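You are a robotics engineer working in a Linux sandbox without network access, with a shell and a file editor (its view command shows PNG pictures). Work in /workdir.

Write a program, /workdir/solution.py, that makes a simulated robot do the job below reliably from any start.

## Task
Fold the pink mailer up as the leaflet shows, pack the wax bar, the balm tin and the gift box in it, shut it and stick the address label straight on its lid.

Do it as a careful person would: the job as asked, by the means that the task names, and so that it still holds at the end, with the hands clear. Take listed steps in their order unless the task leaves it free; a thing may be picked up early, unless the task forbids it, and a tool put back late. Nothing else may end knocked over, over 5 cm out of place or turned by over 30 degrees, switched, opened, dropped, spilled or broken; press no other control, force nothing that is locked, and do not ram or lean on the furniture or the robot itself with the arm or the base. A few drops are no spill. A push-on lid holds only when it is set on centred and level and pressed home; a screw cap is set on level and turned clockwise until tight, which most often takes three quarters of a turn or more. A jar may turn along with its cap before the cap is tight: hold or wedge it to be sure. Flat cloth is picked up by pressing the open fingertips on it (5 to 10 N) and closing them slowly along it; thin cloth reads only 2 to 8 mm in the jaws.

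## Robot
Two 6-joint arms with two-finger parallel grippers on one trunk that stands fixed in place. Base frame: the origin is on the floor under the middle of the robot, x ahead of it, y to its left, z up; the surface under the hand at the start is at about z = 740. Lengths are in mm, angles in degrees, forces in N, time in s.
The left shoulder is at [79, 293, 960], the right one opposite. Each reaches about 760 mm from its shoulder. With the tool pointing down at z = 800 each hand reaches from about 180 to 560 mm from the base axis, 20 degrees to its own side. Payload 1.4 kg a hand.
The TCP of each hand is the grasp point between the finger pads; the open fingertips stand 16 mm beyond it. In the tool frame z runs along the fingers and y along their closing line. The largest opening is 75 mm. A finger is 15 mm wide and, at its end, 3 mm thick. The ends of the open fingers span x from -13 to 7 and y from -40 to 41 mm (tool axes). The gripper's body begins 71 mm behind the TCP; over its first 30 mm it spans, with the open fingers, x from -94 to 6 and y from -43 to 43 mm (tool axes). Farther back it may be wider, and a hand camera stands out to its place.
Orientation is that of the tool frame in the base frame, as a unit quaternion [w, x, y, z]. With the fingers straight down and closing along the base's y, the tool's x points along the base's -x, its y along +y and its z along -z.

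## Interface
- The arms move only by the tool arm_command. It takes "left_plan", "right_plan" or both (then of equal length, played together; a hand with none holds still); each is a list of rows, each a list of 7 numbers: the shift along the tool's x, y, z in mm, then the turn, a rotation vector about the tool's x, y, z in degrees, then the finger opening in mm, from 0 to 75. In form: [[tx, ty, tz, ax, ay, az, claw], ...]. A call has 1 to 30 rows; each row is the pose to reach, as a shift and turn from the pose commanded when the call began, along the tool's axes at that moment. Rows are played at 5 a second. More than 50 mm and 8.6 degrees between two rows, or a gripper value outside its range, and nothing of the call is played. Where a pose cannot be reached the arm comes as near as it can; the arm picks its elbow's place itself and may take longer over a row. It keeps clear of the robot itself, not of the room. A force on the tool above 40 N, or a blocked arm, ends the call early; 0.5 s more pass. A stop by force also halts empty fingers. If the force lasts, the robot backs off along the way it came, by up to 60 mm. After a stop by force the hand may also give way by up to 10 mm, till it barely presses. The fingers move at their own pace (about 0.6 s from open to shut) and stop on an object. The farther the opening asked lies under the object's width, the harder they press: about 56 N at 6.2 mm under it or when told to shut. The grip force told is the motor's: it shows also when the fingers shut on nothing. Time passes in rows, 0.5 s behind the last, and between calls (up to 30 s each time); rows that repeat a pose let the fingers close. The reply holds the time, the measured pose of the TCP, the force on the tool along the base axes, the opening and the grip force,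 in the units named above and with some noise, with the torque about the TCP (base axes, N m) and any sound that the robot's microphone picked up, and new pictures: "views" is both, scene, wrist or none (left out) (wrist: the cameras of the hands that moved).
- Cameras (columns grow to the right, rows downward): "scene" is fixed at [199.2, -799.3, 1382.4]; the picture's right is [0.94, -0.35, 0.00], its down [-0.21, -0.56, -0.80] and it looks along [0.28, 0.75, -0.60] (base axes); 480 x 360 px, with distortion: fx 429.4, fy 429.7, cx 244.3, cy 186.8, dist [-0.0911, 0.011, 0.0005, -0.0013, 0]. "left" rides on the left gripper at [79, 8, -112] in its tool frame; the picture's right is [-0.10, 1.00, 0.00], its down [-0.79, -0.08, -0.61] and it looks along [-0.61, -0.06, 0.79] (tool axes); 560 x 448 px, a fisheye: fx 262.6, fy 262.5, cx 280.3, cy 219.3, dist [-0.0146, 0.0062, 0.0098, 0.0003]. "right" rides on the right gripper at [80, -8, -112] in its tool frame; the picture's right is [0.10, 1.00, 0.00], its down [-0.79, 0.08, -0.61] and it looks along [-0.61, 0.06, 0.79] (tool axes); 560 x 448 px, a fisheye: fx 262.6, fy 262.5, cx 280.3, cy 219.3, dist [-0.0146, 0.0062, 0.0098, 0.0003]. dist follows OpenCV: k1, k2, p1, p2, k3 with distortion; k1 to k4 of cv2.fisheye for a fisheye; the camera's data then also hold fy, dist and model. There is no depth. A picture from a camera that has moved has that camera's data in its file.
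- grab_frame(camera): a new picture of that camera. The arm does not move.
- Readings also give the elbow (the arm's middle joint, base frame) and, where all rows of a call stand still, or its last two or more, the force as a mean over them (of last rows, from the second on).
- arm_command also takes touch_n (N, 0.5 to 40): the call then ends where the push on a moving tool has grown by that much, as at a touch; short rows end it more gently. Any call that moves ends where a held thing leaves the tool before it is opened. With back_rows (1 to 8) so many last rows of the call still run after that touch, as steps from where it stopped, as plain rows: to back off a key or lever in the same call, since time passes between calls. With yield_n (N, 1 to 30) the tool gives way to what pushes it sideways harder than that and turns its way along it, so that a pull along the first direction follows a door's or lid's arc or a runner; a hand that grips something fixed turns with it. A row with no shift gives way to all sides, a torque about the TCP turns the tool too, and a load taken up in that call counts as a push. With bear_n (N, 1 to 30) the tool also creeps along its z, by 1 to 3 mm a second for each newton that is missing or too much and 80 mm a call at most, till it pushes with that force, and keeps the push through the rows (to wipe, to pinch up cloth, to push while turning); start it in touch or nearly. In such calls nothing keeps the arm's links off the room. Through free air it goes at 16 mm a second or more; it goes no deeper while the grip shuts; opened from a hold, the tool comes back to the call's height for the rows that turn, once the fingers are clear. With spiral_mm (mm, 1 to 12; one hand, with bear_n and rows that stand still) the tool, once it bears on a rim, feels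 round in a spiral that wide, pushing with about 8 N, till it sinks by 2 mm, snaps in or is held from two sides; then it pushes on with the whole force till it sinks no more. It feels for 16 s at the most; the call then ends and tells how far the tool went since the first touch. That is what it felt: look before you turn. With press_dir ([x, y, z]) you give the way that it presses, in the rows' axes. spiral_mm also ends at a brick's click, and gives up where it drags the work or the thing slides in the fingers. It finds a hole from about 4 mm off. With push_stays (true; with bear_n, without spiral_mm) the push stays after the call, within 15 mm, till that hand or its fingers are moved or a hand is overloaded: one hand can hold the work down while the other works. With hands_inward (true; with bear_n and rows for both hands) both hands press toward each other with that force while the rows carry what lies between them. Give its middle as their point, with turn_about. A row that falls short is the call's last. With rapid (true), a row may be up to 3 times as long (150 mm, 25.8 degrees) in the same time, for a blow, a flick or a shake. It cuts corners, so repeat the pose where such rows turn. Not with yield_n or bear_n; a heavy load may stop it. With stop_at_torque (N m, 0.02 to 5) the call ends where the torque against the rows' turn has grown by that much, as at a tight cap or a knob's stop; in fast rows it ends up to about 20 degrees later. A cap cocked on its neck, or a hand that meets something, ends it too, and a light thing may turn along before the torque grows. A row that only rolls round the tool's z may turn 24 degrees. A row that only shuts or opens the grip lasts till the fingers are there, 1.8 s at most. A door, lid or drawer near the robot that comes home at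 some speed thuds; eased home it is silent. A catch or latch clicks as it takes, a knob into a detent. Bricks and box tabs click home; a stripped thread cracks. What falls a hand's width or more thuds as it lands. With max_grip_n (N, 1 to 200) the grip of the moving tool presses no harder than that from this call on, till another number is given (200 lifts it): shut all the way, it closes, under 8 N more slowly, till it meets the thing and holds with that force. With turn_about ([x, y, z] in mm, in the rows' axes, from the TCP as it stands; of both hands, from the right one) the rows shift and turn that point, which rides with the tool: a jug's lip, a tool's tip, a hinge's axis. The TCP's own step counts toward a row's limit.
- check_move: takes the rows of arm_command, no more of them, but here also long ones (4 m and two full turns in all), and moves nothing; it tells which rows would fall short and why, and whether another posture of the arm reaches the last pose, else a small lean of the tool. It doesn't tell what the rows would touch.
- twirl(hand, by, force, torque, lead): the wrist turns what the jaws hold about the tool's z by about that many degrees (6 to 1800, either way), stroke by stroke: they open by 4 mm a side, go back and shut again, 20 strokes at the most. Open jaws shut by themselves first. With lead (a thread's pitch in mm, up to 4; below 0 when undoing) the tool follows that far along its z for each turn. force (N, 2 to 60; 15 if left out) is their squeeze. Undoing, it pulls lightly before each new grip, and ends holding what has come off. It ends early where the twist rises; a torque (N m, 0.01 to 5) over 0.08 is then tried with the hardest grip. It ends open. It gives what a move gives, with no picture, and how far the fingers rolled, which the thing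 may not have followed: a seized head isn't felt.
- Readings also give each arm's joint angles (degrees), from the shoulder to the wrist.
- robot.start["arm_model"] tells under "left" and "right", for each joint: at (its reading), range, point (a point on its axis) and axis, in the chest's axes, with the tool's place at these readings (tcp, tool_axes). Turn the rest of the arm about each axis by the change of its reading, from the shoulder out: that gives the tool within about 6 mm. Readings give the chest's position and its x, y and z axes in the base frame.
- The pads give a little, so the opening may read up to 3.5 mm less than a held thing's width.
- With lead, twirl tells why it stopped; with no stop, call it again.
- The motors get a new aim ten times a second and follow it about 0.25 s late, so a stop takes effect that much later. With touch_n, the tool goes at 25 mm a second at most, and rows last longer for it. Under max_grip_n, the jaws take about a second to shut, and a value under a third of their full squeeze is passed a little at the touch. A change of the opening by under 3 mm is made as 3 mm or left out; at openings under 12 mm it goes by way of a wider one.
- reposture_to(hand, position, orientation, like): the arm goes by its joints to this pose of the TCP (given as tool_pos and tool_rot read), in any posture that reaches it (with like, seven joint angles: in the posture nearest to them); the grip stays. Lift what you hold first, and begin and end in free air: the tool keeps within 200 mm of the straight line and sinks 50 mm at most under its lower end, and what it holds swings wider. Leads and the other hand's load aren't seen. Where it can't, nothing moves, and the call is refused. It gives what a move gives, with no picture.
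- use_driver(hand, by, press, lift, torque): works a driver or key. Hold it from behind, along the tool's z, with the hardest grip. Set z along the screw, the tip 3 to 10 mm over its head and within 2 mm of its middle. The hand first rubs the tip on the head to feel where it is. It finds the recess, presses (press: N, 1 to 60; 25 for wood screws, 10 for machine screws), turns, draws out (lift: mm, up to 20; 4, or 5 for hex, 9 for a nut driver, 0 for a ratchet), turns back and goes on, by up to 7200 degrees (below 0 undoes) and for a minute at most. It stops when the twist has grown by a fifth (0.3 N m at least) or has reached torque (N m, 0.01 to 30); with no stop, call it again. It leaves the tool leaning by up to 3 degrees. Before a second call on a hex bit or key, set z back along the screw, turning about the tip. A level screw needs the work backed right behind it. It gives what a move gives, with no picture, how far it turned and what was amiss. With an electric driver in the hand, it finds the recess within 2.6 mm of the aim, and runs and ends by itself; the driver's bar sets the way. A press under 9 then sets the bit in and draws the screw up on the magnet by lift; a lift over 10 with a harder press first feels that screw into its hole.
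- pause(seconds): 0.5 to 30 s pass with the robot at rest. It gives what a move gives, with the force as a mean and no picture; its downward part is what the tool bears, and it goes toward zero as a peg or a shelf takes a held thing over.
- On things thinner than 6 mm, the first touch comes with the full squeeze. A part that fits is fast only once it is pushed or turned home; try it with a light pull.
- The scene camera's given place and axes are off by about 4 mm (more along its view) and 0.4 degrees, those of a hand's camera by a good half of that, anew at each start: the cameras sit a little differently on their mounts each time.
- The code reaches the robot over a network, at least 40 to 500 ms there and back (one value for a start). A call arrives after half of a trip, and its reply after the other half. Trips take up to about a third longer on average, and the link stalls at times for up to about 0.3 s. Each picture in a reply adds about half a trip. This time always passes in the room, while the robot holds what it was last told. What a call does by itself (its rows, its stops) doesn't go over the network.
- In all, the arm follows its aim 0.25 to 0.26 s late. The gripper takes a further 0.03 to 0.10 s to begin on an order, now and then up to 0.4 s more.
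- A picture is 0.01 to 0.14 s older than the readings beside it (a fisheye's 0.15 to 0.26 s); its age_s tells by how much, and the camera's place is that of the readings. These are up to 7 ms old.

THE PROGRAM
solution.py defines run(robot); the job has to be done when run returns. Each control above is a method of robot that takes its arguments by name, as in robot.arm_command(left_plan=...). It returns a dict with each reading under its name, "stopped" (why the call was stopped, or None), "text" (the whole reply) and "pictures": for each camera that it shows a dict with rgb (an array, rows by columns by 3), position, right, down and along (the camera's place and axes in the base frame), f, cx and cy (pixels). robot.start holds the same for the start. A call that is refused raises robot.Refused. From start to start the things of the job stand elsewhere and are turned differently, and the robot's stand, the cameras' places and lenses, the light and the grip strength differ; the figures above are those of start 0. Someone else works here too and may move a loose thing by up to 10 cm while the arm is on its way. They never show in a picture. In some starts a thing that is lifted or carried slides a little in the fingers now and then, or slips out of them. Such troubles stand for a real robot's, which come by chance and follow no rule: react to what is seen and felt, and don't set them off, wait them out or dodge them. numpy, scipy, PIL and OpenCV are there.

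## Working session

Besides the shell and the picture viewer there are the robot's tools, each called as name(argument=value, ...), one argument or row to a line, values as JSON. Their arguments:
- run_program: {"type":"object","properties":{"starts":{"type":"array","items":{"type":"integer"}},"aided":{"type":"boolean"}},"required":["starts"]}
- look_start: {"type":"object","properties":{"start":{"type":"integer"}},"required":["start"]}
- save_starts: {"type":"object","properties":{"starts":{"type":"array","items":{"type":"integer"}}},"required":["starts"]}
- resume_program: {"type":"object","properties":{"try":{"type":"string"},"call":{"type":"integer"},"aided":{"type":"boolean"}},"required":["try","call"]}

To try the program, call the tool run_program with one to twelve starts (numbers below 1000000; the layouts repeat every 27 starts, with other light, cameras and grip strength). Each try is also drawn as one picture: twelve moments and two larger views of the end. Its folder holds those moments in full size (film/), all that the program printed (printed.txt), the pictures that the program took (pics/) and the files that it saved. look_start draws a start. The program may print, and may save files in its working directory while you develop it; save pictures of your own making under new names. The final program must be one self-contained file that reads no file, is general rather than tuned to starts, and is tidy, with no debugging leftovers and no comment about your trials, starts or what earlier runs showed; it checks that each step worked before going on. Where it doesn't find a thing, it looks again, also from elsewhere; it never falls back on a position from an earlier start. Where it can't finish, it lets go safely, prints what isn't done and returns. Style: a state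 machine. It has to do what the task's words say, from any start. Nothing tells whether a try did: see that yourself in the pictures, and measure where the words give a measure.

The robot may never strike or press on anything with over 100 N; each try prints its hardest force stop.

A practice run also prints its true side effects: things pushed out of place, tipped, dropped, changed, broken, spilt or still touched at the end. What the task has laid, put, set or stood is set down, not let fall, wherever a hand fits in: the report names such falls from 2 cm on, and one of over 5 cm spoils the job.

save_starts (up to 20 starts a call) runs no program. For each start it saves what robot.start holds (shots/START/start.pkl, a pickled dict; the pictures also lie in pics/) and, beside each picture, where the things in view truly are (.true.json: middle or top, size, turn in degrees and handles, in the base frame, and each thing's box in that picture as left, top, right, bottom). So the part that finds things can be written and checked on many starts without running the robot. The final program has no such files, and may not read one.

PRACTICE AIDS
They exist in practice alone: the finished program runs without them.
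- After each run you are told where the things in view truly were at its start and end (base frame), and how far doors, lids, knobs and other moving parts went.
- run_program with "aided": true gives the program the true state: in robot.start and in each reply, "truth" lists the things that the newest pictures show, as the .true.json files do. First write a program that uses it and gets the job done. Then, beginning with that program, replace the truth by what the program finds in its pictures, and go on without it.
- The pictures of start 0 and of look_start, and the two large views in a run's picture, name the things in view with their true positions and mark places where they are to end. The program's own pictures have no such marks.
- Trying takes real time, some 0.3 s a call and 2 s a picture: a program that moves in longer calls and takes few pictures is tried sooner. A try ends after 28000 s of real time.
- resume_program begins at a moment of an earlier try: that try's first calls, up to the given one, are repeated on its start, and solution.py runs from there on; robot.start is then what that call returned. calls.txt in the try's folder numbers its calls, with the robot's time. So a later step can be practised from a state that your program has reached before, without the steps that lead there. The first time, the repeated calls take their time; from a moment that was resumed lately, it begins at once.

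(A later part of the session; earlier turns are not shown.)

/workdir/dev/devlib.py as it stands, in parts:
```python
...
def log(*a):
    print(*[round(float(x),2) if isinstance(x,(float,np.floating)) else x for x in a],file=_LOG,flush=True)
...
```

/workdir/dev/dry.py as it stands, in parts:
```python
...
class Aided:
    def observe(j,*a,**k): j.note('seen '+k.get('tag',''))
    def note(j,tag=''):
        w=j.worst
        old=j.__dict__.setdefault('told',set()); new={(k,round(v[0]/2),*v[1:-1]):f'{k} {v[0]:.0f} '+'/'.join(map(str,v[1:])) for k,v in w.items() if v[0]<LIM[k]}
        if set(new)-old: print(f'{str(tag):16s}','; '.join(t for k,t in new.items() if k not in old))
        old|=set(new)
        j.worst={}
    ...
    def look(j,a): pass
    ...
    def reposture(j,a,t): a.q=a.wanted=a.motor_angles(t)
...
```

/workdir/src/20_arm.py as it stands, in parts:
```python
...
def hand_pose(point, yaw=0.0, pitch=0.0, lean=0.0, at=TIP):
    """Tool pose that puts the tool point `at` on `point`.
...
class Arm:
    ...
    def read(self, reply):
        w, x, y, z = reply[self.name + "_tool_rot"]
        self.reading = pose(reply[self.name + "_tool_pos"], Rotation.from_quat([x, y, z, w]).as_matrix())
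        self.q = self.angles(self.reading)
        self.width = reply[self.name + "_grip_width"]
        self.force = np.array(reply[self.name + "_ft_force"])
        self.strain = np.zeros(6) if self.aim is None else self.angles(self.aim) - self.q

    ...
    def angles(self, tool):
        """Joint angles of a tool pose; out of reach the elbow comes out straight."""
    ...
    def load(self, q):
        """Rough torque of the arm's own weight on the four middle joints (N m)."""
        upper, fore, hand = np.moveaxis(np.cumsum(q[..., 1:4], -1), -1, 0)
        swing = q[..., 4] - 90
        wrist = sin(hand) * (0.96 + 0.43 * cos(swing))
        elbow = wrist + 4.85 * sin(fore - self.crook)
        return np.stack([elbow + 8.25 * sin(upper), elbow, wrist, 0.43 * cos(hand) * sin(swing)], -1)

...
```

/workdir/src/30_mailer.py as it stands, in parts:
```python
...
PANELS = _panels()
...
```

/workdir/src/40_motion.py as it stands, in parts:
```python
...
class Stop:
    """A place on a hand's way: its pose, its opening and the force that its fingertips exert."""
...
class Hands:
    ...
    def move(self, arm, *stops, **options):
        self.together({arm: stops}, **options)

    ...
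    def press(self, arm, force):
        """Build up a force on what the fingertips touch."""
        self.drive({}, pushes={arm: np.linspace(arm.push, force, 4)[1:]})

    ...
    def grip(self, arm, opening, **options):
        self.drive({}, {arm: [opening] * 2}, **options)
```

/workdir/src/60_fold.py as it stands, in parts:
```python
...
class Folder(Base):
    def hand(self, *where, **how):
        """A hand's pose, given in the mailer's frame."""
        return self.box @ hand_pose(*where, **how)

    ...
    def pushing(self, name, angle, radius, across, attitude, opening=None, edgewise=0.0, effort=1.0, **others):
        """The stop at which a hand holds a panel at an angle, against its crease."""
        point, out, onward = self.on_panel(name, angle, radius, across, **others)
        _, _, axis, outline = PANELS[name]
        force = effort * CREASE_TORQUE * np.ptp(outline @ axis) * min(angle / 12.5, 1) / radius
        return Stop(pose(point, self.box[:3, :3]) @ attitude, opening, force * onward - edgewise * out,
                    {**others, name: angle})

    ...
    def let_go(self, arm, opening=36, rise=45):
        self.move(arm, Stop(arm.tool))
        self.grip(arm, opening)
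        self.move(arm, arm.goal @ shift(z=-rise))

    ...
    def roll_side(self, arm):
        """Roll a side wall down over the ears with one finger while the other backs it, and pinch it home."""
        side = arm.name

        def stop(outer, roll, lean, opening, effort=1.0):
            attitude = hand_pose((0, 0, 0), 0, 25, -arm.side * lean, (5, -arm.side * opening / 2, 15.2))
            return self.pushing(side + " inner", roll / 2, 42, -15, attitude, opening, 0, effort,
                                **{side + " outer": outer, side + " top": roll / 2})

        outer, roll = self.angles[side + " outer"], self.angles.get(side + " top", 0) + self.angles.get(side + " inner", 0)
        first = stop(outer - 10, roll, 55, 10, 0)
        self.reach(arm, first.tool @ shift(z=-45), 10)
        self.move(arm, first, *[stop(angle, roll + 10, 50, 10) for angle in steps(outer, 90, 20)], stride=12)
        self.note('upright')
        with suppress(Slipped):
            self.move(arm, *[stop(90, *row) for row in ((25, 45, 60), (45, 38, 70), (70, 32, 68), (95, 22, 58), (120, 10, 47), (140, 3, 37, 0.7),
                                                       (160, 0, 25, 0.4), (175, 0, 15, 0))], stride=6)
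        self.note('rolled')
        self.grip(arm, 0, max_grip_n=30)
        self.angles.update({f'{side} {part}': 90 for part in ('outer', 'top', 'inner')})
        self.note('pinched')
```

```bash
cd /workdir && cat dev/devlib.py dev/build.py dev/dry.py dev/lib.py dev/last.sh dev/zoom.py dev/mont.py; cat exp/e9.py exp/e10.py
```

```text
# ---- development only
import pickle, base64, zlib, time, traceback, json
np.set_printoptions(precision=1,suppress=True,linewidth=220)
_LOG=open('log.txt','w')
def log(*a):
    print(*[round(float(x),2) if isinstance(x,(float,np.floating)) else x for x in a],file=_LOG,flush=True)
NAMES={'front wall':'front','back wall':'back','lid':'lid','tuck flap':'tuck'}
for _s in('left','right'):
    for _a,_b in(('front ear',)*2,('back ear',)*2,('lid wing','wing'),('outer wall','outer'),('wall top','top'),('inner wall','inner')): NAMES[f'{_s} {_a}']=f'{_s} {_b}'
class Rec:
    def __init__(s,robot,n=0):
        s.r=robot; s.start=robot.start; s.Refused=robot.Refused; s.n=n; s.truth={}; s.ang={}; s.job=None; s.fresh=[]; s.take(robot.start); s.pics=[]
    def take(s,r):
        s.fresh=[]
        for t in r.get('truth',[]):
            s.truth[t['name']]=t; k=NAMES.get(t['name'][12:])
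            if k: s.ang[k]=t['now']; s.fresh.append(k)
        for w in('front','back'):
            for k in [k for k in s.fresh if k.endswith(w+' ear')][:1]:
                if w not in s.fresh:
                    a=np.array(s.truth['pink mailer '+k]['axis'])*(1 if k[0]=='l' else -1); s.ang[w]=float(atan2(abs(a[2]),np.sign(a[0])*np.hypot(a[0],a[1]))); s.fresh.append(w); s.truth.pop(f'pink mailer {w} wall',0)
    def __getattr__(s,n):
        def f(**kw):
            try: r=getattr(s.r,n)(**kw)
            finally: s.n+=1
            s.take(r)
            for l in r['text'].split('\n'):
                if not l.startswith(('clock','left_','right_','chest','taken')) and 'joints allow' not in l: log('  !',s.n,l)
            for c,p in r['pictures'].items():
                j=s.job
                s.pics.append(dict(n=s.n,cam=c,pic=p,truth=dict(s.truth),ang=dict(s.ang),fresh=s.fresh,state=j and pickle.dumps(state_of(j))))
            return r
        return f
def state_of(j):
    d={k:v for k,v in j.__dict__.items() if k not in('robot','left','right','arms','reply')}
    d['_arms']=[dict(a.__dict__) for a in j.arms]; return d
def mark(j,name):
    pickle.dump((j.robot.n,state_of(j),j.robot.truth,j.robot.ang),open(f'state_{name}.pkl','wb')); log('== mark',name,j.robot.n,'t',j.reply.get('clock'))
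def short(k): return ''.join(w[0].upper() for w in k.split()) if ' ' in k else k
def show(j,tag='',pic=None):
    r=j.robot
    for c in (pic or '').split(): r.grab_frame(camera=c)
    m=r.truth.get('pink mailer',{}); B=inverse(j.box)
    log(f'[{r.n}]',tag,m.get('centre'),m.get('yaw',-90)+90,m.get('tilt'),' '.join(f'{short(k)}={r.ang[k]:.0f}' for k in PANELS if k in r.fresh and abs(r.ang[k])>.5),
        '|',*[x for a in j.arms if moved(a) for x in (a.name[0],apply(B@a.tool,TIP),apply(B@a.tool,TIP)-apply(B@a.goal,TIP),'F',B[:3,:3]@a.force,f'w{a.width}')])
def run(robot):
    t0=time.time()
    if RESUME:
        n,st,truth,ang=pickle.loads(zlib.decompress(base64.b64decode(RESUME))); rec=Rec(robot,n); rec.truth={**truth,**rec.truth}; rec.ang={**ang,**rec.ang}
        j=Job.__new__(Job); j.arms=[Arm.__new__(Arm),Arm.__new__(Arm)]; j.left,j.right=j.arms
        for a,d in zip(j.arms,st.pop('_arms')): a.__dict__.update(d)
        j.__dict__.update(st); j.robot=rec; j.reply=robot.start
    else:
        rec=Rec(robot); j=Job(rec)
    rec.job=j
    try: experiment(j)
    except Exception: log("".join(l for l in traceback.format_exc().splitlines(True) if "~~" not in l and "^^" not in l)); print("CRASH")
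    mark(j,'end'); log('real',time.time()-t0,'cpu',time.process_time(),'pics',len(rec.pics))
    pickle.dump(rec.pics,open('pics.pkl','wb'))
_LAST={}; DRY=0
def moved(a):
    p=np.r_[apply(a.tool,TIP),a.aim[:3,3],a.width]; m=np.abs(p-_LAST.get(a.name,0)).max()>1.5
    if m: _LAST[a.name]=p
    return m
class Aided:
    """truth in place of the tracker"""
    verbose=1
    def roomiest(j,arm,way,*ch):
        try: b=super().roomiest(arm,way,*ch)
        except Trouble:
            for c in list(itertools.product(*ch))[:4]: log('   ',c,why(j,arm,way(*c)))
            raise
        w=why(j,arm,way(*b)); nm=way.__qualname__.split('.')[1]
        if (w and w[0][0]<6) or (nm!='reach' and b!=tuple(c[0] for c in ch)): log('   ',nm,b,w)
        return b
    def observe(j,*arms,tag=''):
        r=j.robot; seen={}
        for a in arms:
            j.look(a); seen.update({k:t for n,t in r.truth.items() for k in [NAMES.get(n[12:])] if k in r.fresh})
        if not arms: seen={k:t for n,t in r.truth.items() for k in [NAMES.get(n[12:])] if k in r.fresh}
        j.angles.update({k:t['now'] for k,t in seen.items()})
        j.angles.update({k:r.ang[k] for k in('front','back')})
        for k,t in seen.items():
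            par=PANELS[k][0]
            if par not in seen and par[-5:]=='outer' and len(seen)>2:
                B=true_box({n:u for n,u in seen.items() if not(n.startswith(par[:-5]) and n[-3:] in('top','ner'))},j.angles); q=apply(inverse(B),t['pivot'])
                j.angles[par]=r.ang[par]=atan2(q[2]-1.5,abs(q[1])-93.3); log('  (derived',par,j.angles[par])
        if not hasattr(j,'gauge'): j.gauge=j.box0@inverse(true_box({NAMES[n[12:]]:t for n,t in j.true0.items() if n[12:] in NAMES},{}))
        if len(seen)>2: j.box=j.gauge@true_box(seen,j.angles)
        log(f'[{r.n}] seen',tag,j.box[:2,3],heading(j.box),' '.join(f'{short(k)}={j.angles[k]:.0f}' for k in PANELS if (k in seen or k in('front','back')) and abs(j.angles[k])>.5))
    def note(j,tag=''):
        tag=I(tag) if isinstance(tag,tuple) and not isinstance(tag[0],str) else tag
        r=j.robot; B=inverse(j.box); last=_LAST.setdefault('ang',{}); ch=[k for k in PANELS if k in r.fresh and abs(r.ang[k]-last.get(k,0))>1]; last.update({k:r.ang[k] for k in ch})
        m=r.truth.get('pink mailer',{}); m=(m.get('centre'),m.get('yaw',-90)+90,m.get('tilt'))
        log(f'[{r.n}]',tag,*(m if m!=_LAST.get('m') else ()),' '.join(f'{short(k)}={r.ang[k]:.0f}' for k in ch),'|',
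            *[x for a in j.arms if moved(a) for x in (a.name[0],I(apply(B@a.tool,TIP)),I(apply(B@a.tool,TIP)-apply(B@a.goal,TIP)),'F'+I(B[:3,:3]@a.force),f'w{a.width:.0f}')]); _LAST['m']=m
def I(v): return '('+','.join(str(int(round(x))) for x in v)+')'
def true_box(seen,angles):
    P=panel_poses(pose(),angles); a=[];b=[]
    for k,t in seen.items():
        _,p,ax,o=PANELS[k]; p=p.copy()
        if 'ear' in k: p[0]=89*np.sign(o[0,0])
        if 'wing' in k: p[0]=175
        a.append(apply(P[k],p)[:2]); b.append(t['pivot'][:2])
    a,b=np.array(a)@[1,1j],np.array(b)@[1,1j]; w=np.sum((b-b.mean())*np.conj(a-a.mean())); w/=abs(w); c=b.mean()-w*a.mean()
    return on_table(c.real,c.imag,np.angle(w,deg=True))
def why(j,arm,stops):
    an=dict(j.angles); op=arm.opening; o=j.other(arm); out=[]
    for i,s in enumerate(stops):
        an.update(s.angles); op=op if s.opening is None else s.opening; S=arm_solids(arm,s.tool,op); M=mailer_solids(j.box,an); F={k:S.pop(k) for k in list(S) if k[:3] in('tip','fin')}
        q=arm.motor_angles(s.tool); e=np.r_[np.minimum(q-arm.limits[:,0],arm.limits[:,1]-q),q[2]-arm.crook-14]
        g1=gap({**S,**F},{**{'o '+k:v for k,v in arm_solids(o,o.goal,o.opening).items()},**PLATFORM}); g2=gap(S,{**M,**TABLE,**j.things}); g3=gap(F,{**{k:v for k,v in M.items() if k not in s.angles and apply(v[1],v[0].middle)[2]>745},**j.things})
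        out+=[(round(3*(e.min()-3)),'joint',int(e.argmin()),i),(round(g1[0]-8),*g1[1:],i),(round(g2[0]),*g2[1:],i),(round(g3[0]+6),*g3[1:],i)]
    seen={}
    for x in sorted(out,key=lambda x:x[0]): seen.setdefault(x[1:3],x)
    return [x for x in seen.values() if x[0]<12][:3]
#!/usr/bin/env python3
# build.py experiment.py [run mark]
import sys,glob,base64,zlib,pickle
src=''.join(open(f).read() for f in sorted(glob.glob('/workdir/src/*.py')))
res=None
if len(sys.argv)>2:
    b=open(glob.glob(f'/workdir/runs/{sys.argv[2]}*/state_{sys.argv[3]}.pkl')[0],'rb').read(); res=base64.b64encode(zlib.compress(b)).decode(); print('resume at call',pickle.loads(b)[0])
open('/workdir/solution.py','w').write(src+open('/workdir/dev/devlib.py').read()+f'RESUME={res!r}\n'+open(sys.argv[1]).read())
compile(open('/workdir/solution.py').read(),'solution.py','exec')
# dry.py exp.py [x y yaw]...: kinematic run with clearances
exec(open('/workdir/dev/lib.py').read())
class Aided:
    def observe(j,*a,**k): j.note('seen '+k.get('tag',''))
    def note(j,tag=''):
        w=j.worst
        old=j.__dict__.setdefault('told',set()); new={(k,round(v[0]/2),*v[1:-1]):f'{k} {v[0]:.0f} '+'/'.join(map(str,v[1:])) for k,v in w.items() if v[0]<LIM[k]}
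        if set(new)-old: print(f'{str(tag):16s}','; '.join(t for k,t in new.items() if k not in old))
        old|=set(new)
        j.worst={}
    def check(j,angles=(),tag=''):
        S={a:arm_solids(a,a.goal,a.opening) for a in j.arms}; M=mailer_solids(j.box,j.angles)
        def up(k,v):
            if v[0]<j.worst.get(k,(99,))[0]: j.worst[k]=(*v,tag)
        up('hands',gap(*S.values()))
        for a,s in S.items():
            n=a.name[0]; q=a.wanted; e=np.r_[np.minimum(q-a.limits[:,0],a.limits[:,1]-q),q[2]-a.crook-14]; up('joint',(e.min(),n,e.argmin()))
            up('room',(*gap({k:v for k,v in s.items() if 'tip' not in k},{**PLATFORM,**TABLE,**j.things}),n))
            up('card',(*gap({k:v for k,v in s.items() if 'tip' not in k and 'finger' not in k},M),n))
            up('finger',(*gap({k:v for k,v in s.items() if 'tip' in k or 'finger' in k},{k:v for k,v in M.items() if k not in angles and k not in j.touch.get(a,()) and v[1][2,2]<.999}),n))
    def together(j,ways,stride=20.,twist=5.,**o):
        for i,stops in enumerate(zip(*ways.values())):
            stops=[s if isinstance(s,Stop) else Stop(s) for s in stops]; st=[(a.goal,a.opening) for a in ways]; a0=dict(j.angles); an={k:v for s in stops for k,v in s.angles.items()}
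            for a,s in zip(ways,stops): j.touch[a]=list(s.angles)
            n=max(max(np.linalg.norm(d[:3])/20,np.linalg.norm(d[3:])/10,1) for (g,_),s in zip(st,stops) for d in [difference(g,s.tool)])
            for p in steps(0,1,1/n):
                for a,s,(g,w) in zip(ways,stops,st):
                    a.q=a.wanted=a.motor_angles(between(g,s.tool,p)); a.width=a.opening=w if s.opening is None else w+(s.opening-w)*p; a.push=np.array(s.push,float)
                for k,v in an.items(): j.angles[k]=a0.get(k,0)+(v-a0.get(k,0))*p
                j.check(an,f'{i}')
    def drive(j,plans,openings=None,pushes=None,**o):
        for a,w in (openings or {}).items(): a.width=a.opening=np.atleast_1d(w)[-1]
        for i in range(max([len(r) for r in plans.values()],default=0))[::-3][::-1]:
            for a,r in plans.items(): a.q=a.wanted=r[i]; j.touch[a]=()
            j.check(tag='swing')
    def roomiest(j,arm,way,*ch):
        try: b=super().roomiest(arm,way,*ch)
        except Trouble:
            for c in list(itertools.product(*ch))[:12]: print('   ',c,why(j,arm,way(*c)))
            raise
        w=why(j,arm,way(*b)); nm=way.__qualname__.split('.')[1]
        if (w and w[0][0]<8) or (nm!='reach' and b!=tuple(c[0] for c in ch)): print('   ',nm,b,w)
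        return b
    def look(j,a): pass
    def call(j,*a,**k): return dict(text='',stopped=None)
    def reposture(j,a,t): a.q=a.wanted=a.motor_angles(t)
def mark(j,n): j.note('mark '+n)
def show(j,tag='',pic=None): j.note(tag)
Arm.learn_friction=lambda *a:None
LIM=dict(hands=15,joint=8,room=10,card=8,finger=3); VERB=0; DRY=1; log=lambda *a:None
exec(open(sys.argv[1]).read())
v=[float(x) for x in sys.argv[2:]] or [400,-40,0]
for x,y,yaw in np.reshape(v,(-1,3)):
    print('=====',x,y,yaw)
    n,st,truth,ang=pickle.load(open('/workdir/runs/018_start13/state_cal.pkl','rb')); st=load_state(pickle.dumps(st))
    j=Job.__new__(Job); j.__dict__.update(st); j.left,j.right=j.arms; j.box=on_table(x,y,yaw); j.worst={}; j.touch={}
    j.things={'feeder':(block((-30,200),(-440,-320),(0,75)),j.box),'items':(block((-100,200),(275,350),(0,23)),j.box)}
    for a in j.arms: a.strain*=0
    try: experiment(j); j.note('end')
    except Trouble as e: print(e)
import glob,pickle,sys
exec(''.join(open(f).read() for f in sorted(glob.glob('/workdir/src/*.py'))))
np.set_printoptions(precision=1,suppress=True,linewidth=200)
log=print
def load_state(b):
    st=pickle.loads(b); arms=[Arm.__new__(Arm),Arm.__new__(Arm)]
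    for a,d in zip(arms,st.pop('_arms')): a.__dict__.update(d)
    st['arms']=arms; return st
def pics(run): return pickle.load(open(glob.glob(f'/workdir/runs/{run}*/pics.pkl')[0],'rb'))
def view_of(p):
    st=load_state(p['state']); v=View(p['pic'])
    if p['cam']!='scene':
        a=st['arms'][p['cam']=='right']; v.pose=a.tool@a.true_mount; v.arm=a; v.opening=a.width; v.q=a.q; v.slack=a.slack
    return v,st
def draw_solids(im,v,solids,col,s=1):
    for n,(so,at) in solids.items():
        p=apply(at,so.points); k=apply(inverse(v.pose),p)[:,2]>5
        if k.sum()<3: continue
        h=cv2.convexHull(((v.project(p[k])+.5)*s-.5).astype(np.float32)); cv2.polylines(im,[np.round(h).astype(np.int32)],True,col,1,cv2.LINE_AA)
def bright(v,s=1,g=.6): return cv2.resize((255*(v.rgb/255)**g).astype(np.uint8),None,fx=s,fy=s,interpolation=cv2.INTER_CUBIC)
def save(ims,cols=3,f='/workdir/v/a.png'):
    h=max(i.shape[0] for i in ims); w=max(i.shape[1] for i in ims); W=np.zeros((h*-(-len(ims)//cols),w*min(cols,len(ims)),3),np.uint8)
    for k,i in enumerate(ims): W[h*(k//cols):h*(k//cols)+i.shape[0],w*(k%cols):w*(k%cols)+i.shape[1]]=i
    cv2.imwrite(f,W[...,::-1])
def why(j,arm,stops):
    an=dict(j.angles); op=arm.opening; o=j.other(arm); out=[]
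    for i,s in enumerate(stops):
        an.update(s.angles); op=op if s.opening is None else s.opening; S=arm_solids(arm,s.tool,op); M=mailer_solids(j.box,an); F={k:S.pop(k) for k in list(S) if k[:3] in('tip','fin')}
        q=arm.motor_angles(s.tool); e=np.r_[np.minimum(q-arm.limits[:,0],arm.limits[:,1]-q),q[2]-arm.crook-14]
        g1=gap({**S,**F},{**{'o '+k:v for k,v in arm_solids(o,o.goal,o.opening).items()},**PLATFORM}); g2=gap(S,{**M,**TABLE,**j.things}); g3=gap(F,{**{k:v for k,v in M.items() if k not in s.angles and apply(v[1],v[0].middle)[2]>745},**j.things})
        out+=[(round(3*(e.min()-3)),'joint',int(e.argmin()),i),(round(g1[0]-8),*g1[1:],i),(round(g2[0]),*g2[1:],i),(round(g3[0]+6),*g3[1:],i)]
    seen={}
    for x in sorted(out,key=lambda x:x[0]): seen.setdefault(x[1:3],x)
    return [x for x in seen.values() if x[0]<12][:3]
#!/bin/bash
# last.sh [npics cols scale]
d=$(ls -d /workdir/runs/* | tail -1); grep -v "^roomiest.* 1[12]\.[0-9]*$" $d/log.txt | cut -c1-230
[ -n "$1" ] && python3 /workdir/dev/mont.py /workdir/v/a.png ${2:-3} ${3:-1} $(ls $d/pics/*.png | tail -$1)
# zoom.py run scale half idx... : crops round the fingertips, with the model hand
exec(open('/workdir/dev/lib.py').read())
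P=pics(sys.argv[1]); s=float(sys.argv[2]); h=int(sys.argv[3]); ims=[]
for i in sys.argv[4:]:
    i,who,side=(i.split(':')+['0'])[:3]; v,st=view_of(P[int(i)]); a=st['arms'][who=='r']
    c=v.project(apply(a.tool,(0,int(side)*a.width/2,14))).round().astype(int); im=np.pad(bright(v,s,.7),((600,600),(600,600),(0,0)))
    ims.append(im[int(c[1]*s)+600-h:int(c[1]*s)+600+h,int(c[0]*s)+600-h:int(c[0]*s)+600+h][::-1,::-1])
save(ims,4)
#!/usr/bin/env python3
# mont.py out cols scale files...
import sys
from PIL import Image, ImageDraw
out,cols,sc=sys.argv[1],int(sys.argv[2]),float(sys.argv[3])
fs=sys.argv[4:]
ims=[Image.open(f).convert('RGB') for f in fs]
ims=[m.resize((int(m.width*sc),int(m.height*sc)),Image.LANCZOS) for m in ims]
w=max(m.width for m in ims); h=max(m.height for m in ims)
W=Image.new('RGB',(w*cols,h*((len(ims)+cols-1)//cols)))
for i,(m,f) in enumerate(zip(ims,fs)):
    ImageDraw.Draw(m).text((3,3),'/'.join(f.split('/')[-3:]).replace('/pics','').replace('.png',''),fill=(255,255,0))
    W.paste(m,(w*(i%cols),h*(i//cols)))
W.save(out)
class Job(Aided,Folder): pass
def experiment(j):
    L,R=j.arms
    if not DRY:
        j.things={}; j.drag(on_table(400,j.box[1,3],0)); log(j.box[:2,3],heading(j.box)); j.observe(L,R)
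    j.swing({R:j.hand((-60,-150,120),45,20)})
    j.pin(L,45,60,90,45); j.observe(L); mark(j,'pinned')
    j.raise_front(R); j.observe(R,L); mark(j,'front')
    j.sweep(R,'right front ear',-85,51.7,135); j.observe(R,L); mark(j,'fr')
    j.fold_flat_ear(R); j.unpin(L); j.reach(L,j.hand((-20,170,110),-70,20),75); j.observe(L); mark(j,'ear')
    for top in (48,71):
        stop=j.heave_back(R,top); j.observe(L); rest=springs_back_to(top)
        j.move(R,*[stop(w,0,3) for w in steps(top,rest,10)]); j.grip(R,36); j.angles['back']=rest; j.move(R,R.goal@shift(z=-50)); j.observe(R,L)
    mark(j,'back')
    j.pin(R,5,95,0,20); j.sweep(L,'left front ear',-85,51.7,135);  j.observe(L,R); j.sweep(L,'left back ear',85,51.7,135);  j.observe(L,R); mark(j,'ears')
class Job(Aided,Folder): pass
def experiment(j):
    L,R=j.arms
    if DRY:
        j.angles={'front':72,'right front ear':72,'right back ear':72}; j.reposture(L,j.hand((-20,170,110),-70,20)); j.reposture(R,j.hand((77,-93,33),0,20))
    j.move(R,R.goal@shift(z=-40))
    j.take_ear(R); j.heave(R,25); j.observe(L)
    j.sweep(L,'left front ear',-85,51.7,135,6)
    j.sweep(L,'left back ear',85,51.7,135,6)
    j.heave(R,min(R.lead+46,50)); j.observe(L); mark(j,'ears')
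    j.raise_side(L); j.observe(L)
    j.take_ear(L); j.carry(on_table(410,j.box[1,3]+50,0)); j.let_go(R); j.observe(R,L); mark(j,'over')
    j.raise_side(R); j.heave(L,min(L.lead+54,88)); j.observe(R); mark(j,'sides')
    j.clamp_ears(R); j.let_go(L); j.observe(L,R); mark(j,'clamped')
    j.roll_side(L); j.observe(L); mark(j,'left')
    j.let_go(R); j.observe(R); j.roll_side(R); j.observe(R); mark(j,'right')
    j.let_go(R); j.let_go(L); j.observe(L,R)
```

```bash
cd /workdir && for r in 033 034 035 036 037; do echo "--- $r"; cut -c1-200 runs/${r}_start13/log.txt | tail -22; done; ls runs/036_start13 runs/036_start13/film; python3 - <<'E'
import pickle
n,st,truth,ang=pickle.load(open('/workdir/runs/036_start13/state_end.pkl','rb'))
for k,v in truth.items(): print(v)
E
```

```text
--- 033
[137] pushed [399.0, 4.0, 741.0] 3.0 0 front=87 back=87 LFE=83 LBE=88 LO=40 LT=1 LI=1 RFE=72 RO=20 | l (33,88,33) (-1,2,-1) F(0,0,7) w2 r (-58,-51,49) (2,-1,1) F(-3,-1,1) w0
[138] front front=83 | r (-84,-50,75) (0,0,-1) F(-1,0,-1) w0
[139] seen  [400.5   7.2] 2.79 front=83 back=87 LFE=83 LBE=88 LO=40 LT=1 LI=1 RFE=72
[145] light [399.0, 3.0, 741.0] 3.0 0 RFE=88 RBE=88 RO=29 RT=1 | r (2,-91,22) (0,-1,0) F(-2,-1,1) w3
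[146] down [399.0, 4.0, 741.0] 2.0 0 front=90 LFE=86 RFE=90 RBE=90 | r (4,-88,14) (2,2,2) F(-1,1,17) w3
[148] clamped front=91 LFE=87 | r (5,-88,12) (0,0,0) F(-1,0,7) w2
[153] seen  [400.9   7.4] 2.39 front=91 back=88 LFE=87 LBE=82 LO=39 LT=1 LI=1 RFE=90 RBE=90 RO=29 RT=1
== mark clamped 153 t 400.7
[157] upright [399.0, 4.0, 742.0] 2.0 0 LFE=90 LO=90 LT=7 LI=6 RI=1 | l (-12,89,112) (-1,-1,0) F(-2,1,1) w10
[158] rolled [399.0, 3.0, 741.0] 2.0 0 LBE=90 LT=71 LI=104 | l (-9,87,31) (2,-2,4) F(1,-1,2) w13
[159] pinched LT=69 LI=111 | l (-9,89,31) (2,0,4) F(1,-2,4) w9
[160] seen  [400.8   6.3] 2.35 front=91 back=87 LFE=90 LBE=90 LO=90 LT=69 LI=111 RFE=90 RBE=90 RO=29 RT=1 RI=1
== mark left 160 t 425.1
[164] seen  [400.9   5.6] 2.3 front=91 back=82 LFE=90 LBE=90 LO=90 LT=69 LI=111 RFE=86 RBE=73 RO=28 RT=1
[168] upright [399.0, 2.0, 742.0] 2.0 0 back=82 RO=90 RT=7 RI=6 | r (-12,-89,112) (-2,1,0) F(-1,-2,1) w10
[169] rolled [400.0, 2.0, 741.0] 2.0 0 LT=68 RT=69 RI=105 | r (-9,-88,32) (1,1,5) F(-1,1,2) w13
[170] pinched [400.0, 3.0, 741.0] 2.0 0 RI=111 | r (-9,-89,32) (1,-1,5) F(0,0,0) w9
[171] seen  [401.4   6.4] 2.08 front=91 back=83 LFE=90 LBE=90 LO=90 LT=68 LI=112 RFE=90 RBE=90 RO=90 RT=69 RI=111
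== mark right 171 t 453.5
[179] seen  [392.1  18.2] 5.39 front=82 back=74 LFE=89 LBE=88 LO=86 LT=43 LI=77 RFE=83 RBE=78 RO=59 RT=41 RI=70
== mark end 179 t 464.1
real 209.1 cpu 4.41 pics 8
--- 034
[174] light [402.0, 9.0, 746.0] 3.0 2 front=90 back=83 LFE=90 LBE=90 LO=90 LT=63 LI=117 RFE=90 RBE=90 RO=90 RT=69 RI=111 | l (-7,93,45) (-2,3,-3) F(2,-1,0) w9 r (-6,-85,33) (5,5,6) F(1,1,1) w9
[175] slid [399.0, 7.0, 741.0] 3.0 0 RT=66 RI=114 | l (-9,92,38) (-4,2,3) F(-1,2,22) w9 r (-9,-85,32) (2,4,5) F(2,3,0) w9
[176] slid LT=66 LI=114 | l (-10,93,31) (-5,3,11) F(-4,4,27) w9
[178] hard [399.0, 7.0, 742.0] 2.0 0  | l (-10,93,34) (0,0,3) F(-1,1,0) w8
[181] R light [410.0, 5.0, 745.0] 4.0 2 front=89 back=84 RT=64 RI=116 | l (-1,91,37) (9,-2,6) F(1,0,0) w8 r (17,-87,25) (-5,3,-3) F(0,-1,1) w9
[183] 20 [409.0, 6.0, 744.0] 4.0 2 LT=65 LI=115 | r (19,-84,25) (-3,6,5) F(-3,-3,17) w9
[185] 15 back=83 | l (-2,91,36) (8,-2,5) F(3,1,-1) w8 r (18,-85,23) (-4,5,8) F(-5,-4,27) w9
[187] 12 [409.0, 7.0, 743.0] 5.0 1  | r (16,-85,20) (-6,5,8) F(-5,-4,34) w9
[189] 12 [408.0, 7.0, 743.0] 5.0 1 back=82 | r (18,-83,21) (-4,7,9) F(0,-3,38) w9
[193] seen  [409.9  10.2] 4.94 front=88 back=82 LFE=90 LBE=90 LO=90 LT=64 LI=116 RFE=89 RBE=89 RO=89 RT=56 RI=100
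[196] seen  [409.4  11.6] 4.58 front=88 back=82 LFE=89 LO=88 LT=55 LI=97 RFE=90 RBE=90 RO=90 RT=61 RI=119
== mark end 196 t 492.0
real 80.53 cpu 1.27 pics 7
--- 035
    grip 24.0 8.6
  ! 174 stops so far: 1, the hardest at 44 N
  ! 174 stopped in row 2 (left hand): the force on the tool passed its limit at 44 N (the readings are from after the stop); the commanded pose is now the measured one
  ! 175 stops so far: 1, the hardest at 44 N
Traceback (most recent call last):
  File "solution.py", line 1236, in run
    try: experiment(j)
  File "solution.py", line 1308, in experiment
    j.move(L,st(L,18,z,50,f),stride=2); j.look(R); n(z)
  File "solution.py", line 798, in move
    self.together({arm: stops}, **options)
  File "solution.py", line 795, in together
    self.play(runs, **options)
  File "solution.py", line 778, in play
    self.drive(*[{arm: rows[:, i, part] for i, arm in enumerate(runs)} for part in (slice(6), 6, slice(7, 10))],
  File "solution.py", line 773, in drive
    raise (Slipped if "left the tool" in why else Trouble)(f"the arm was stopped: {why}")
<run_path>.Trouble: the arm was stopped: stopped in row 2 (left hand): the force on the tool passed its limit at 44 N (the readings are from after the stop); the commanded pose is now the measured one

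== mark end 175 t 449.1
real 52.35 cpu 1.11 pics 3
--- 036
    grip 33.8 8.6 71.2 108.9
[164] slid [399.0, 4.0, 741.0] 2.0 0  | l (-8,89,40) (-3,-1,5) F(-1,0,16) w9
    grip 33.9 8.6 71.2 108.9
[165] slid  | l (-10,90,36) (-5,0,16) F(-6,3,29) w9
    grip 33.7 8.6 71.3 108.8
[167] open [399.0, 4.0, 742.0] 2.0 0 LT=67 LI=107 | l (-9,88,40) (1,-2,4) F(-1,0,0) w13
    grip 1.4 13.0 66.8 106.7
[168] moved [401.0, 4.0, 742.0] 1.0 0 LT=65 LI=110 | l (10,88,30) (-8,-2,-4) F(-1,-1,1) w13
    grip 1.3 12.8 65.3 110.1
[169] light [401.0, 3.0, 742.0] 1.0 0 LT=70 | l (11,89,30) (-7,-1,-4) F(0,0,1) w9
    grip 24.6 8.8 70.4 109.6
[170] 26 [401.0, 3.0, 741.0] 1.0 0  | l (13,89,30) (-5,-1,4) F(-6,3,16) w9
    grip 24.6 8.8 70.3 109.8
[171] 20 [401.0, 3.0, 741.0] 0.0 0  | l (14,88,31) (-4,-2,11) F(-10,4,24) w9
    grip 25.3 8.8 70.4 109.6
[172] 18  | l (13,90,27) (-5,0,9) F(-10,5,29) w9
    grip 25.5 8.8 70.7 109.4
[173] 18 LT=74 LI=106 | l (13,90,26) (-5,0,8) F(-6,2,33) w9
    grip 25.2 9.0 73.7 106.4
[178] seen  [402.2   7. ] 0.73 front=91 back=87 LFE=90 LO=90 LT=77 LI=102 RFE=90 RBE=90 RO=29 RT=1 RI=1
== mark end 178 t 454.4
real 77.39 cpu 1.1 pics 3
--- 037
    grip 1.9 10.1 69.1 108.9
[164] slid [399.0, 4.0, 741.0] 2.0 0 LT=67 LI=113 | l (-24,89,19) (-19,-1,-16) F(1,0,4) w10
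    grip 0.9 10.1 66.7 113.1
[165] slid  | l (-22,89,17) (-17,-1,-3) F(0,1,16) w10
    grip 0.6 10.1 66.3 113.4
[167] open [399.0, 4.0, 742.0] 2.0 0 LT=64 LI=110 | l (-23,89,17) (-1,0,0) F(1,0,0) w14
    grip 1.6 14.5 64.3 110.5
[168] moved [403.0, 4.0, 742.0] 0.0 1 LT=61 LI=113 | l (9,88,27) (-9,-2,-7) F(-1,-1,1) w14
    grip 1.4 14.5 60.7 113.1
[169] light [403.0, 4.0, 742.0] 0.0 0 LT=63 LI=117 | l (13,90,29) (-5,0,-5) F(-1,0,0) w9
    grip 4.9 9.2 62.6 117.1
[170] 26 [403.0, 3.0, 741.0] 0.0 0 LI=115 | l (14,88,24) (-4,-2,-2) F(1,1,5) w11
    grip 0.0 10.9 63.2 115.0
[171] 24 [403.0, 3.0, 742.0] 0.0 0  | l (15,87,24) (-3,-3,0) F(1,1,13) w11
    grip 0.1 10.9 63.2 114.9
[172] 22  | l (16,87,22) (-2,-3,0) F(2,1,22) w11
    grip 0.6 11.1 63.1 114.9
[173] 22 [402.0, 3.0, 742.0] 0.0 0 LT=64 | l (15,89,17) (-3,-1,-5) F(6,-3,22) w9
    grip 41.8 9.0 63.9 115.9
[178] seen  [403.4   6.7] 0.21 front=91 back=87 LFE=90 LBE=89 LO=89 LT=58 LI=102 RFE=90 RBE=90 RO=29 RT=1 RI=1
== mark end 178 t 455.4
real 78.08 cpu 1.01 pics 3
runs/036_start13:
calls.txt
film
film.png
log.txt
pics
pics.pkl
printed.txt
solution.py
state_end.pkl

runs/036_start13/film:
00_425s.png
01_425s.png
02_425s.png
03_448s.png
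04_448s.png
05_448s.png
06_448s.png
07_448s.png
08_448s.png
09_455s.png
10_455s.png
11_455s.png
{'name': 'pink mailer', 'centre': [401.0, 3.0, 742.0], 'size': [186.0, 113.0, 3.0], 'yaw': -90.0, 'tilt': 0, 'foot_top_z': [740.0, 743.0]}
{'name': 'wax bar', 'centre': [434.0, 320.0, 753.0], 'size': [75.0, 45.0, 18.0], 'yaw': -90.0, 'tilt': 0, 'foot_top_z': [744.0, 762.0]}
{'name': 'pink mailer inside', 'top': [403.0, 3.0, 743.0], 'size': [142.0, 86.0], 'yaw': -88.0}
{'name': 'balm tin', 'centre': [346.0, 315.0, 753.0], 'size': [52.0, 52.0, 19.0], 'yaw': -79.0, 'tilt': 0, 'foot_top_z': [744.0, 763.0]}
{'name': 'gift box', 'centre': [522.0, 325.0, 753.0], 'size': [52.0, 52.0, 18.0], 'yaw': -83.0, 'tilt': 0, 'foot_top_z': [744.0, 762.0]}
{'name': 'address label', 'centre': [439.0, -390.0, 815.0], 'size': [60.0, 90.0, 0.0], 'yaw': -100.0, 'tilt': 0, 'foot_top_z': [814.0, 816.0]}
{'name': 'pink mailer left inner wall', 'centre': [400.0, 90.0, 776.0], 'handles': [[400.0, 89.0, 752.0]], 'moves': 'turns', 'axis': [1.0, 0.01, 0.0], 'pivot': [400.0, 90.0, 808.0], 'now': 102.4, 'shut_open': [90.0, 0.0]}
{'name': 'pink mailer left wall top', 'centre': [400.0, 93.0, 807.0], 'moves': 'turns', 'axis': [1.0, 0.01, 0.0], 'pivot': [400.0, 97.0, 807.0], 'now': 76.8, 'shut_open': [90.0, 0.0]}
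{'name': 'pink mailer left front ear', 'centre': [369.0, 93.0, 772.0], 'handles': [[389.0, 93.0, 768.0]], 'moves': 'turns', 'axis': [-0.02, 0.0, -1.0], 'pivot': [344.0, 93.0, 775.0], 'now': 89.5, 'shut_open': [90.0, 0.0]}
{'name': 'order tray', 'centre': [434.0, 320.0, 744.0], 'size': [130.0, 280.0, 9.0], 'yaw': -87.0, 'tilt': 0, 'foot_top_z': [740.0, 749.0]}
{'name': 'pink mailer left outer wall', 'centre': [400.0, 97.0, 774.0], 'moves': 'turns', 'axis': [1.0, 0.01, 0.0], 'pivot': [400.0, 96.0, 742.0], 'now': 89.7, 'shut_open': [90.0, 0.0]}
{'name': 'label feeder', 'centre': [476.0, -396.0, 777.0], 'size': [120.0, 118.0, 75.0], 'yaw': -100.0, 'tilt': 0, 'foot_top_z': [740.0, 815.0]}
{'name': 'pink mailer left back ear', 'centre': [433.0, 93.0, 774.0], 'handles': [[414.0, 93.0, 771.0]], 'moves': 'turns', 'axis': [0.05, 0.0, 1.0], 'pivot': [458.0, 93.0, 775.0], 'now': 90.0, 'shut_open': [90.0, 0.0]}
{'name': 'pink mailer right inner wall', 'centre': [402.0, -180.0, 794.0], 'handles': [[402.0, -201.0, 806.0]], 'moves': 'turns', 'axis': [-1.0, -0.01, 0.0], 'pivot': [402.0, -153.0, 777.0], 'now': 1.2, 'shut_open': [90.0, 0.0]}
{'name': 'pink mailer right wall top', 'centre': [402.0, -150.0, 775.0], 'moves': 'turns', 'axis': [-1.0, -0.01, 0.0], 'pivot': [402.0, -147.0, 773.0], 'now': 1.1, 'shut_open': [90.0, 0.0]}
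{'name': 'pink mailer right front ear', 'centre': [371.0, -87.0, 772.0], 'handles': [[390.0, -87.0, 768.0]], 'moves': 'turns', 'axis': [0.02, 0.0, 1.0], 'pivot': [346.0, -87.0, 775.0], 'now': 89.6, 'shut_open': [90.0, 0.0]}
{'name': 'pink mailer right outer wall', 'centre': [402.0, -119.0, 758.0], 'moves': 'turns', 'axis': [-1.0, -0.01, 0.0], 'pivot': [402.0, -90.0, 741.0], 'now': 29.3, 'shut_open': [90.0, 0.0]}
{'name': 'pink mailer right back ear', 'centre': [435.0, -87.0, 774.0], 'handles': [[415.0, -87.0, 771.0]], 'moves': 'turns', 'axis': [-0.05, 0.0, -1.0], 'pivot': [460.0, -86.0, 775.0], 'now': 89.9, 'shut_open': [90.0, 0.0]}
{'name': 'pink mailer left lid wing', 'centre': [463.0, 110.0, 861.0], 'handles': [[463.0, 134.0, 873.0]], 'moves': 'turns', 'axis': [0.05, 0.0, 1.0], 'pivot': [463.0, 86.0, 860.0], 'now': 0.0, 'shut_open': [90.0, 0.0]}
{'name': 'pink mailer lid', 'centre': [462.0, 6.0, 861.0], 'moves': 'turns', 'axis': [0.04, -1.0, 0.0], 'pivot': [459.0, 6.0, 806.0], 'now': -0.3, 'shut_open': [90.0, 0.0]}
{'name': 'pink mailer tuck flap', 'centre': [636.0, -85.0, 741.0], 'handles': [[657.0, -89.0, 741.0]], 'moves': 'turns', 'axis': [-0.18, -0.98, 0.0], 'pivot': [608.0, -80.0, 741.0], 'now': -0.0, 'shut_open': [90.0, 0.0]}
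{'name': 'pink mailer right lid wing', 'centre': [466.0, -100.0, 861.0], 'handles': [[467.0, -124.0, 873.0]], 'moves': 'turns', 'axis': [-0.05, 0.0, -1.0], 'pivot': [465.0, -76.0, 860.0], 'now': 0.0, 'shut_open': [90.0, 0.0]}
{'name': 'pink mailer front wall', 'centre': [345.0, 3.0, 774.0], 'moves': 'turns', 'axis': [-0.01, 1.0, 0.0], 'pivot': [344.0, 3.0, 742.0], 'now': 91.2, 'shut_open': [90.0, 0.0]}
```

```bash
cd /workdir && ls runs/036_start13/pics; python3 dev/mont.py v/a.png 3 1 $(ls runs/036_start13/pics/*.png | tail -2) runs/036_start13/film/11_455s.png
```

```text
204_left.json
204_left.png
219_right.json
219_right.png
220_left.json
220_left.png
223_left.json
223_left.png
```

View /workdir/v/a.png

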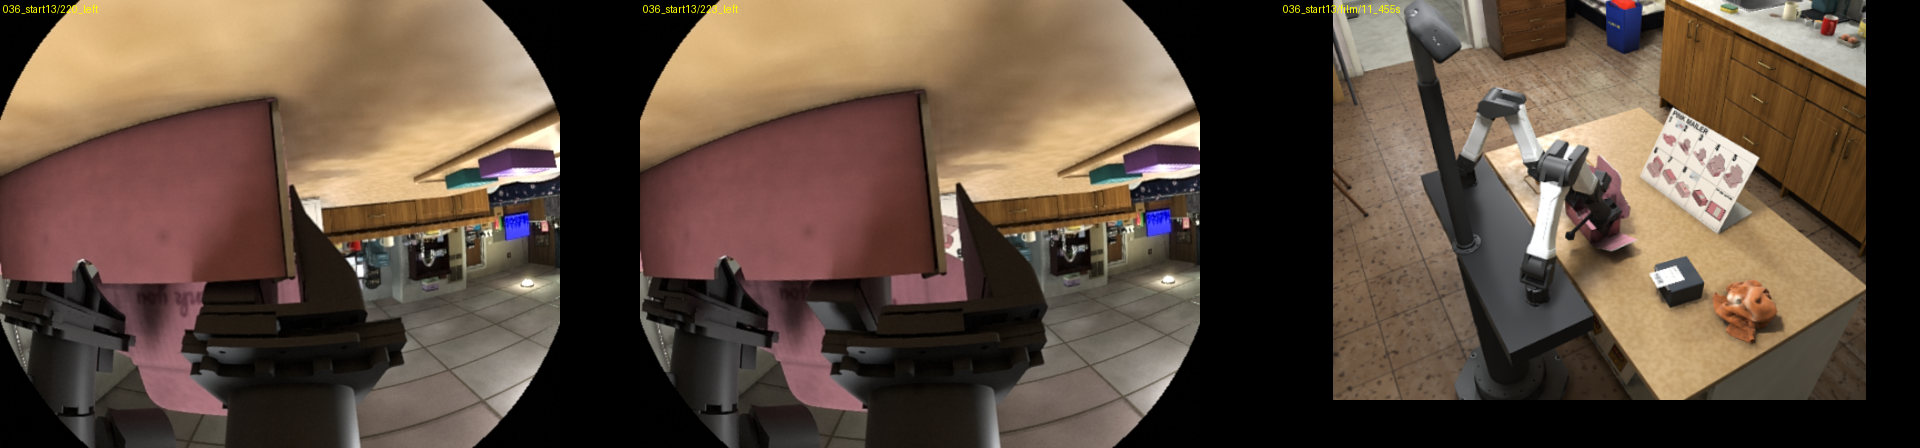

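```bash
cd /workdir && python3 - <<'E'
s=open('src/60_fold.py').read()
s=s.replace("attitude = hand_pose((0, 0, 0), 0, 25, -arm.side * lean, (5, -arm.side * opening / 2, 15.2))\n            return self.pushing(side + \" inner\", roll / 2, 42, -15,","attitude = hand_pose((0, 0, 0), 0, 48, -arm.side * lean, (5, -arm.side * opening / 2, 15.2))\n            return self.pushing(side + \" inner\", roll / 2, 42, 28,")
s=s.replace("""        self.note('rolled')
        self.grip(arm, 0, max_grip_n=30)
""","""        self.note('rolled')
        home = {f'{side} {part}': 90 for part in ('outer', 'top', 'inner')}
        for z, force in ((20, 2), (16, 8), (15, 16)):
            self.move(arm, Stop(self.hand((32, arm.side * 89, z), 0, 48), None, -force * Z, home), stride=4)
            self.note(z)
        self.look(arm)
        self.grip(arm, 0, max_grip_n=30)
""")
open('src/60_fold.py','w').write(s)
E
cat > exp/e11.py <<'E'
class Job(Aided,Folder): pass
def experiment(j):
    L,R=j.arms
    if DRY:
        j.angles={k:90 for k in PANELS if 'ear' in k or k in('front','back')}; j.angles.update({'left outer':40,'right outer':29})
        j.reposture(L,j.hand((0,90,75),0,45)); L.opening=36; j.reposture(R,j.hand((4,-88,12),0,29)); R.opening=2
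    j.roll_side(L)
    if not DRY: log(list(j.reply))
    j.grip(L,13); j.note('loose'); j.grip(L,0); j.note('tight'); j.press(L,-25*Z); j.note('harder'); j.grip(L,13); j.note('loose')
    j.let_go(L); j.observe(L)
E
python3 dev/dry.py exp/e11.py 401 7 2 400 -60 0
```

```text
===== 401.0 7.0 2.0
upright          card 3 knuckles/right wing/r/swing; finger -3 finger -1/right front ear/r/swing
20               card 0 plate/left top/l/0
16               card -3 plate/left top/l/0
15               card -3 plate/left top/l/0
===== 400.0 -60.0 0.0
upright          card 3 knuckles/right wing/r/swing; finger -3 finger -1/right front ear/r/swing
20               card 0 plate/left top/l/0
16               card -3 plate/left top/l/0
15               card -3 plate/left top/l/0
```

```bash
cd /workdir && python3 dev/build.py exp/e11.py 033 clamped
```

```text
resume at call 153
```

resume_program(
  try="033_start13",
  call=153,
  aided=true,
)

```text
start 13: the program ran to its end; ended at 442 s after 18 calls; force stops 0; side effects: order box right front ear is still touched; order box right back ear is still touched; picture: runs/038_start13/film.png
truly, at the start (base frame, mm): pink mailer middle [380.0, -39.0, 741.0], turned -100.0 degrees; wax bar middle [434.0, 320.0, 753.0], turned -90.0 degrees; pink mailer inside top [384.0, -39.0, 743.0], turned -100.0 degrees; balm tin middle [346.0, 315.0, 753.0], turned -79.0 degrees; gift box middle [522.0, 325.0, 753.0], turned -83.0 degrees; address label middle [439.0, -390.0, 815.0], turned -100.0 degrees; pink mailer left inner wall middle [415.0, 155.0, 741.0], turned to 0.0 degrees (shut 90.0, open 0.0); pink mailer left wall top middle [409.0, 121.0, 741.0], turned to 0.0 degrees (shut 90.0, open 0.0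); pink mailer left front ear middle [315.0, 90.0, 741.0], turned to -0.0 degrees (shut 90.0, open 0.0); order tray middle [434.0, 320.0, 744.0], turned -87.0 degrees; pink mailer left outer wall middle [403.0, 85.0, 741.0], turned to -0.0 degrees (shut 90.0, open 0.0); label feeder middle [476.0, -396.0, 777.0], turned -100.0 degrees; pink mailer left back ear middle [487.0, 59.0, 741.0], turned to 0.0 degrees (shut 90.0, open 0.0); pink mailer right inner wall middle [345.0, -233.0, 741.0], turned to 0.0 degrees (shut 90.0, open 0.0); pink mailer front wall middle [293.0, -23.0, 741.0], turned to 0.0 degrees (shut 90.0, open 0.0); pink mailer right wall top middle [351.0, -198.0, 741.0], turned to 0.0 degrees (shut 90.0, open 0.0)
truly, at the end (base frame, mm): pink mailer middle [399.0, 3.0, 741.0], turned -88.0 degrees; wax bar middle [434.0, 320.0, 753.0], turned -90.0 degrees; balm tin middle [346.0, 315.0, 753.0], turned -79.0 degrees; gift box middle [522.0, 325.0, 753.0], turned -83.0 degrees; address label middle [439.0, -390.0, 815.0], turned -100.0 degrees; pink mailer left wall top middle [396.0, 93.0, 806.0], turned to 90.5 degrees (shut 90.0, open 0.0); pink mailer left inner wall middle [396.0, 89.0, 774.0], turned to 88.9 degrees (shut 90.0, open 0.0); pink mailer right front ear middle [372.0, -88.0, 772.0], turned to 89.7 degrees (shut 90.0, open 0.0); pink mailer left outer wall middle [396.0, 96.0, 774.0], turned to 89.6 degrees (shut 90.0, open 0.0); pink mailer left front ear middle [366.0, 92.0, 772.0], turned to 89.5 degrees (shut 90.0, open 0.0); pink mailer right outer wall middle [403.0, -119.0, 757.0], turned to 29.2 degrees (shut 90.0, open 0.0); pink mailer right back ear middle [435.0, -86.0, 774.0], turned to 89.8 degrees (shut 90.0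, open 0.0); pink mailer right wall top middle [404.0, -150.0, 775.0], turned to 1.1 degrees (shut 90.0, open 0.0); pink mailer right inner wall middle [405.0, -180.0, 793.0], turned to 1.2 degrees (shut 90.0, open 0.0); pink mailer left lid wing middle [458.0, 111.0, 861.0], turned to 0.0 degrees (shut 90.0, open 0.0); pink mailer front wall middle [344.0, 1.0, 774.0], turned to 91.2 degrees (shut 90.0, open 0.0)
truly, parts that move: pink mailer left inner wall turns from 90 (shut) to 0 (open) degrees: 0 at the start, 0 to 109 on the way, 88.9 at the end; pink mailer left wall top turns from 90 (shut) to 0 (open) degrees: 0 at the start, 0 to 90.5 on the way, 90.5 at the end; pink mailer left front ear turns from 90 (shut) to 0 (open) degrees: -0 at the start, -0 to 89.8 on the way, 89.5 at the end; pink mailer left outer wall turns from 90 (shut) to 0 (open) degrees: -0 at the start, -0 to 90.4 on the way, 89.6 at the end; pink mailer left back ear turns from 90 (shut) to 0 (open) degrees: 0 at the start, 0 to 90 on the way, 89.5 at the end; pink mailer right inner wall turns from 90 (shut) to 0 (open) degrees: 0 at the start, 0 to 1.3 on the way, 1.2 at the end; pink mailer front wall turns from 90 (shut) to 0 (open) degrees: 0 at the start, 0 to 91.4 on the way, 91.2 at the end; pink mailer right wall top turns from 90 (shut) to 0 (open) degrees: 0 at the start, 0 to 1.2 on the way, 1.1 at the end
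```

```bash
cd /workdir && dev/last.sh 2 2
```

```text
[157] upright [399.0, 4.0, 742.0] 2.0 0 front=91 back=88 LBE=90 LO=90 LT=8 LI=6 RFE=90 RBE=90 RO=29 RT=1 RI=1 | l (30,90,113) (-1,-1,-1) F(-2,1,0) w10 r (4,-89,12) (0,-1,0) F(0,-1,6) w2
[158] rolled [400.0, 3.0, 741.0] 2.0 0 LFE=90 LT=68 LI=105 | l (35,86,34) (4,-3,6) F(-1,-1,4) w14
[159] 20 LI=107 | l (35,86,23) (3,-3,3) F(0,-1,3) w14
[160] 16 LT=70 LI=105 | l (36,85,23) (4,-4,7) F(0,-1,11) w14
[161] 15 [400.0, 3.0, 742.0] 2.0 0  | l (34,87,20) (2,-2,5) F(-2,0,25) w14
[163] pinched [399.0, 3.0, 741.0] 2.0 0 LI=109 | l (35,89,19) (3,0,4) F(-4,0,24) w9
['stopped', 'text', 'clock', 'left_tool_pos', 'left_tool_rot', 'left_ft_force', 'left_mean force', 'left_moment', 'left_grip_width', 'left_grip_force', 'left_joint angles', 'left_elbow', 'right_tool_pos', 'right_tool_rot', 'right_
[164] loose  | l (34,88,18) (2,-1,3) F(-2,-1,26) w13
[165] tight LT=72 LI=108 | l (34,89,18) (2,0,3) F(-2,1,24) w9
[166] harder  | l (35,89,18) (3,0,3) F(1,0,28) w9
  ! 167 heard: click, click
[167] loose LT=90 LI=89 | l (34,87,15) (2,-2,0) F(3,-2,31) w13
[171] seen  [400.5   6.6] 2.21 front=91 back=87 LFE=90 LBE=90 LO=90 LT=90 LI=89 RFE=90 RBE=90 RO=29 RT=1 RI=1
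== mark end 171 t 441.0
real 74.39 cpu 1.7 pics 2
```

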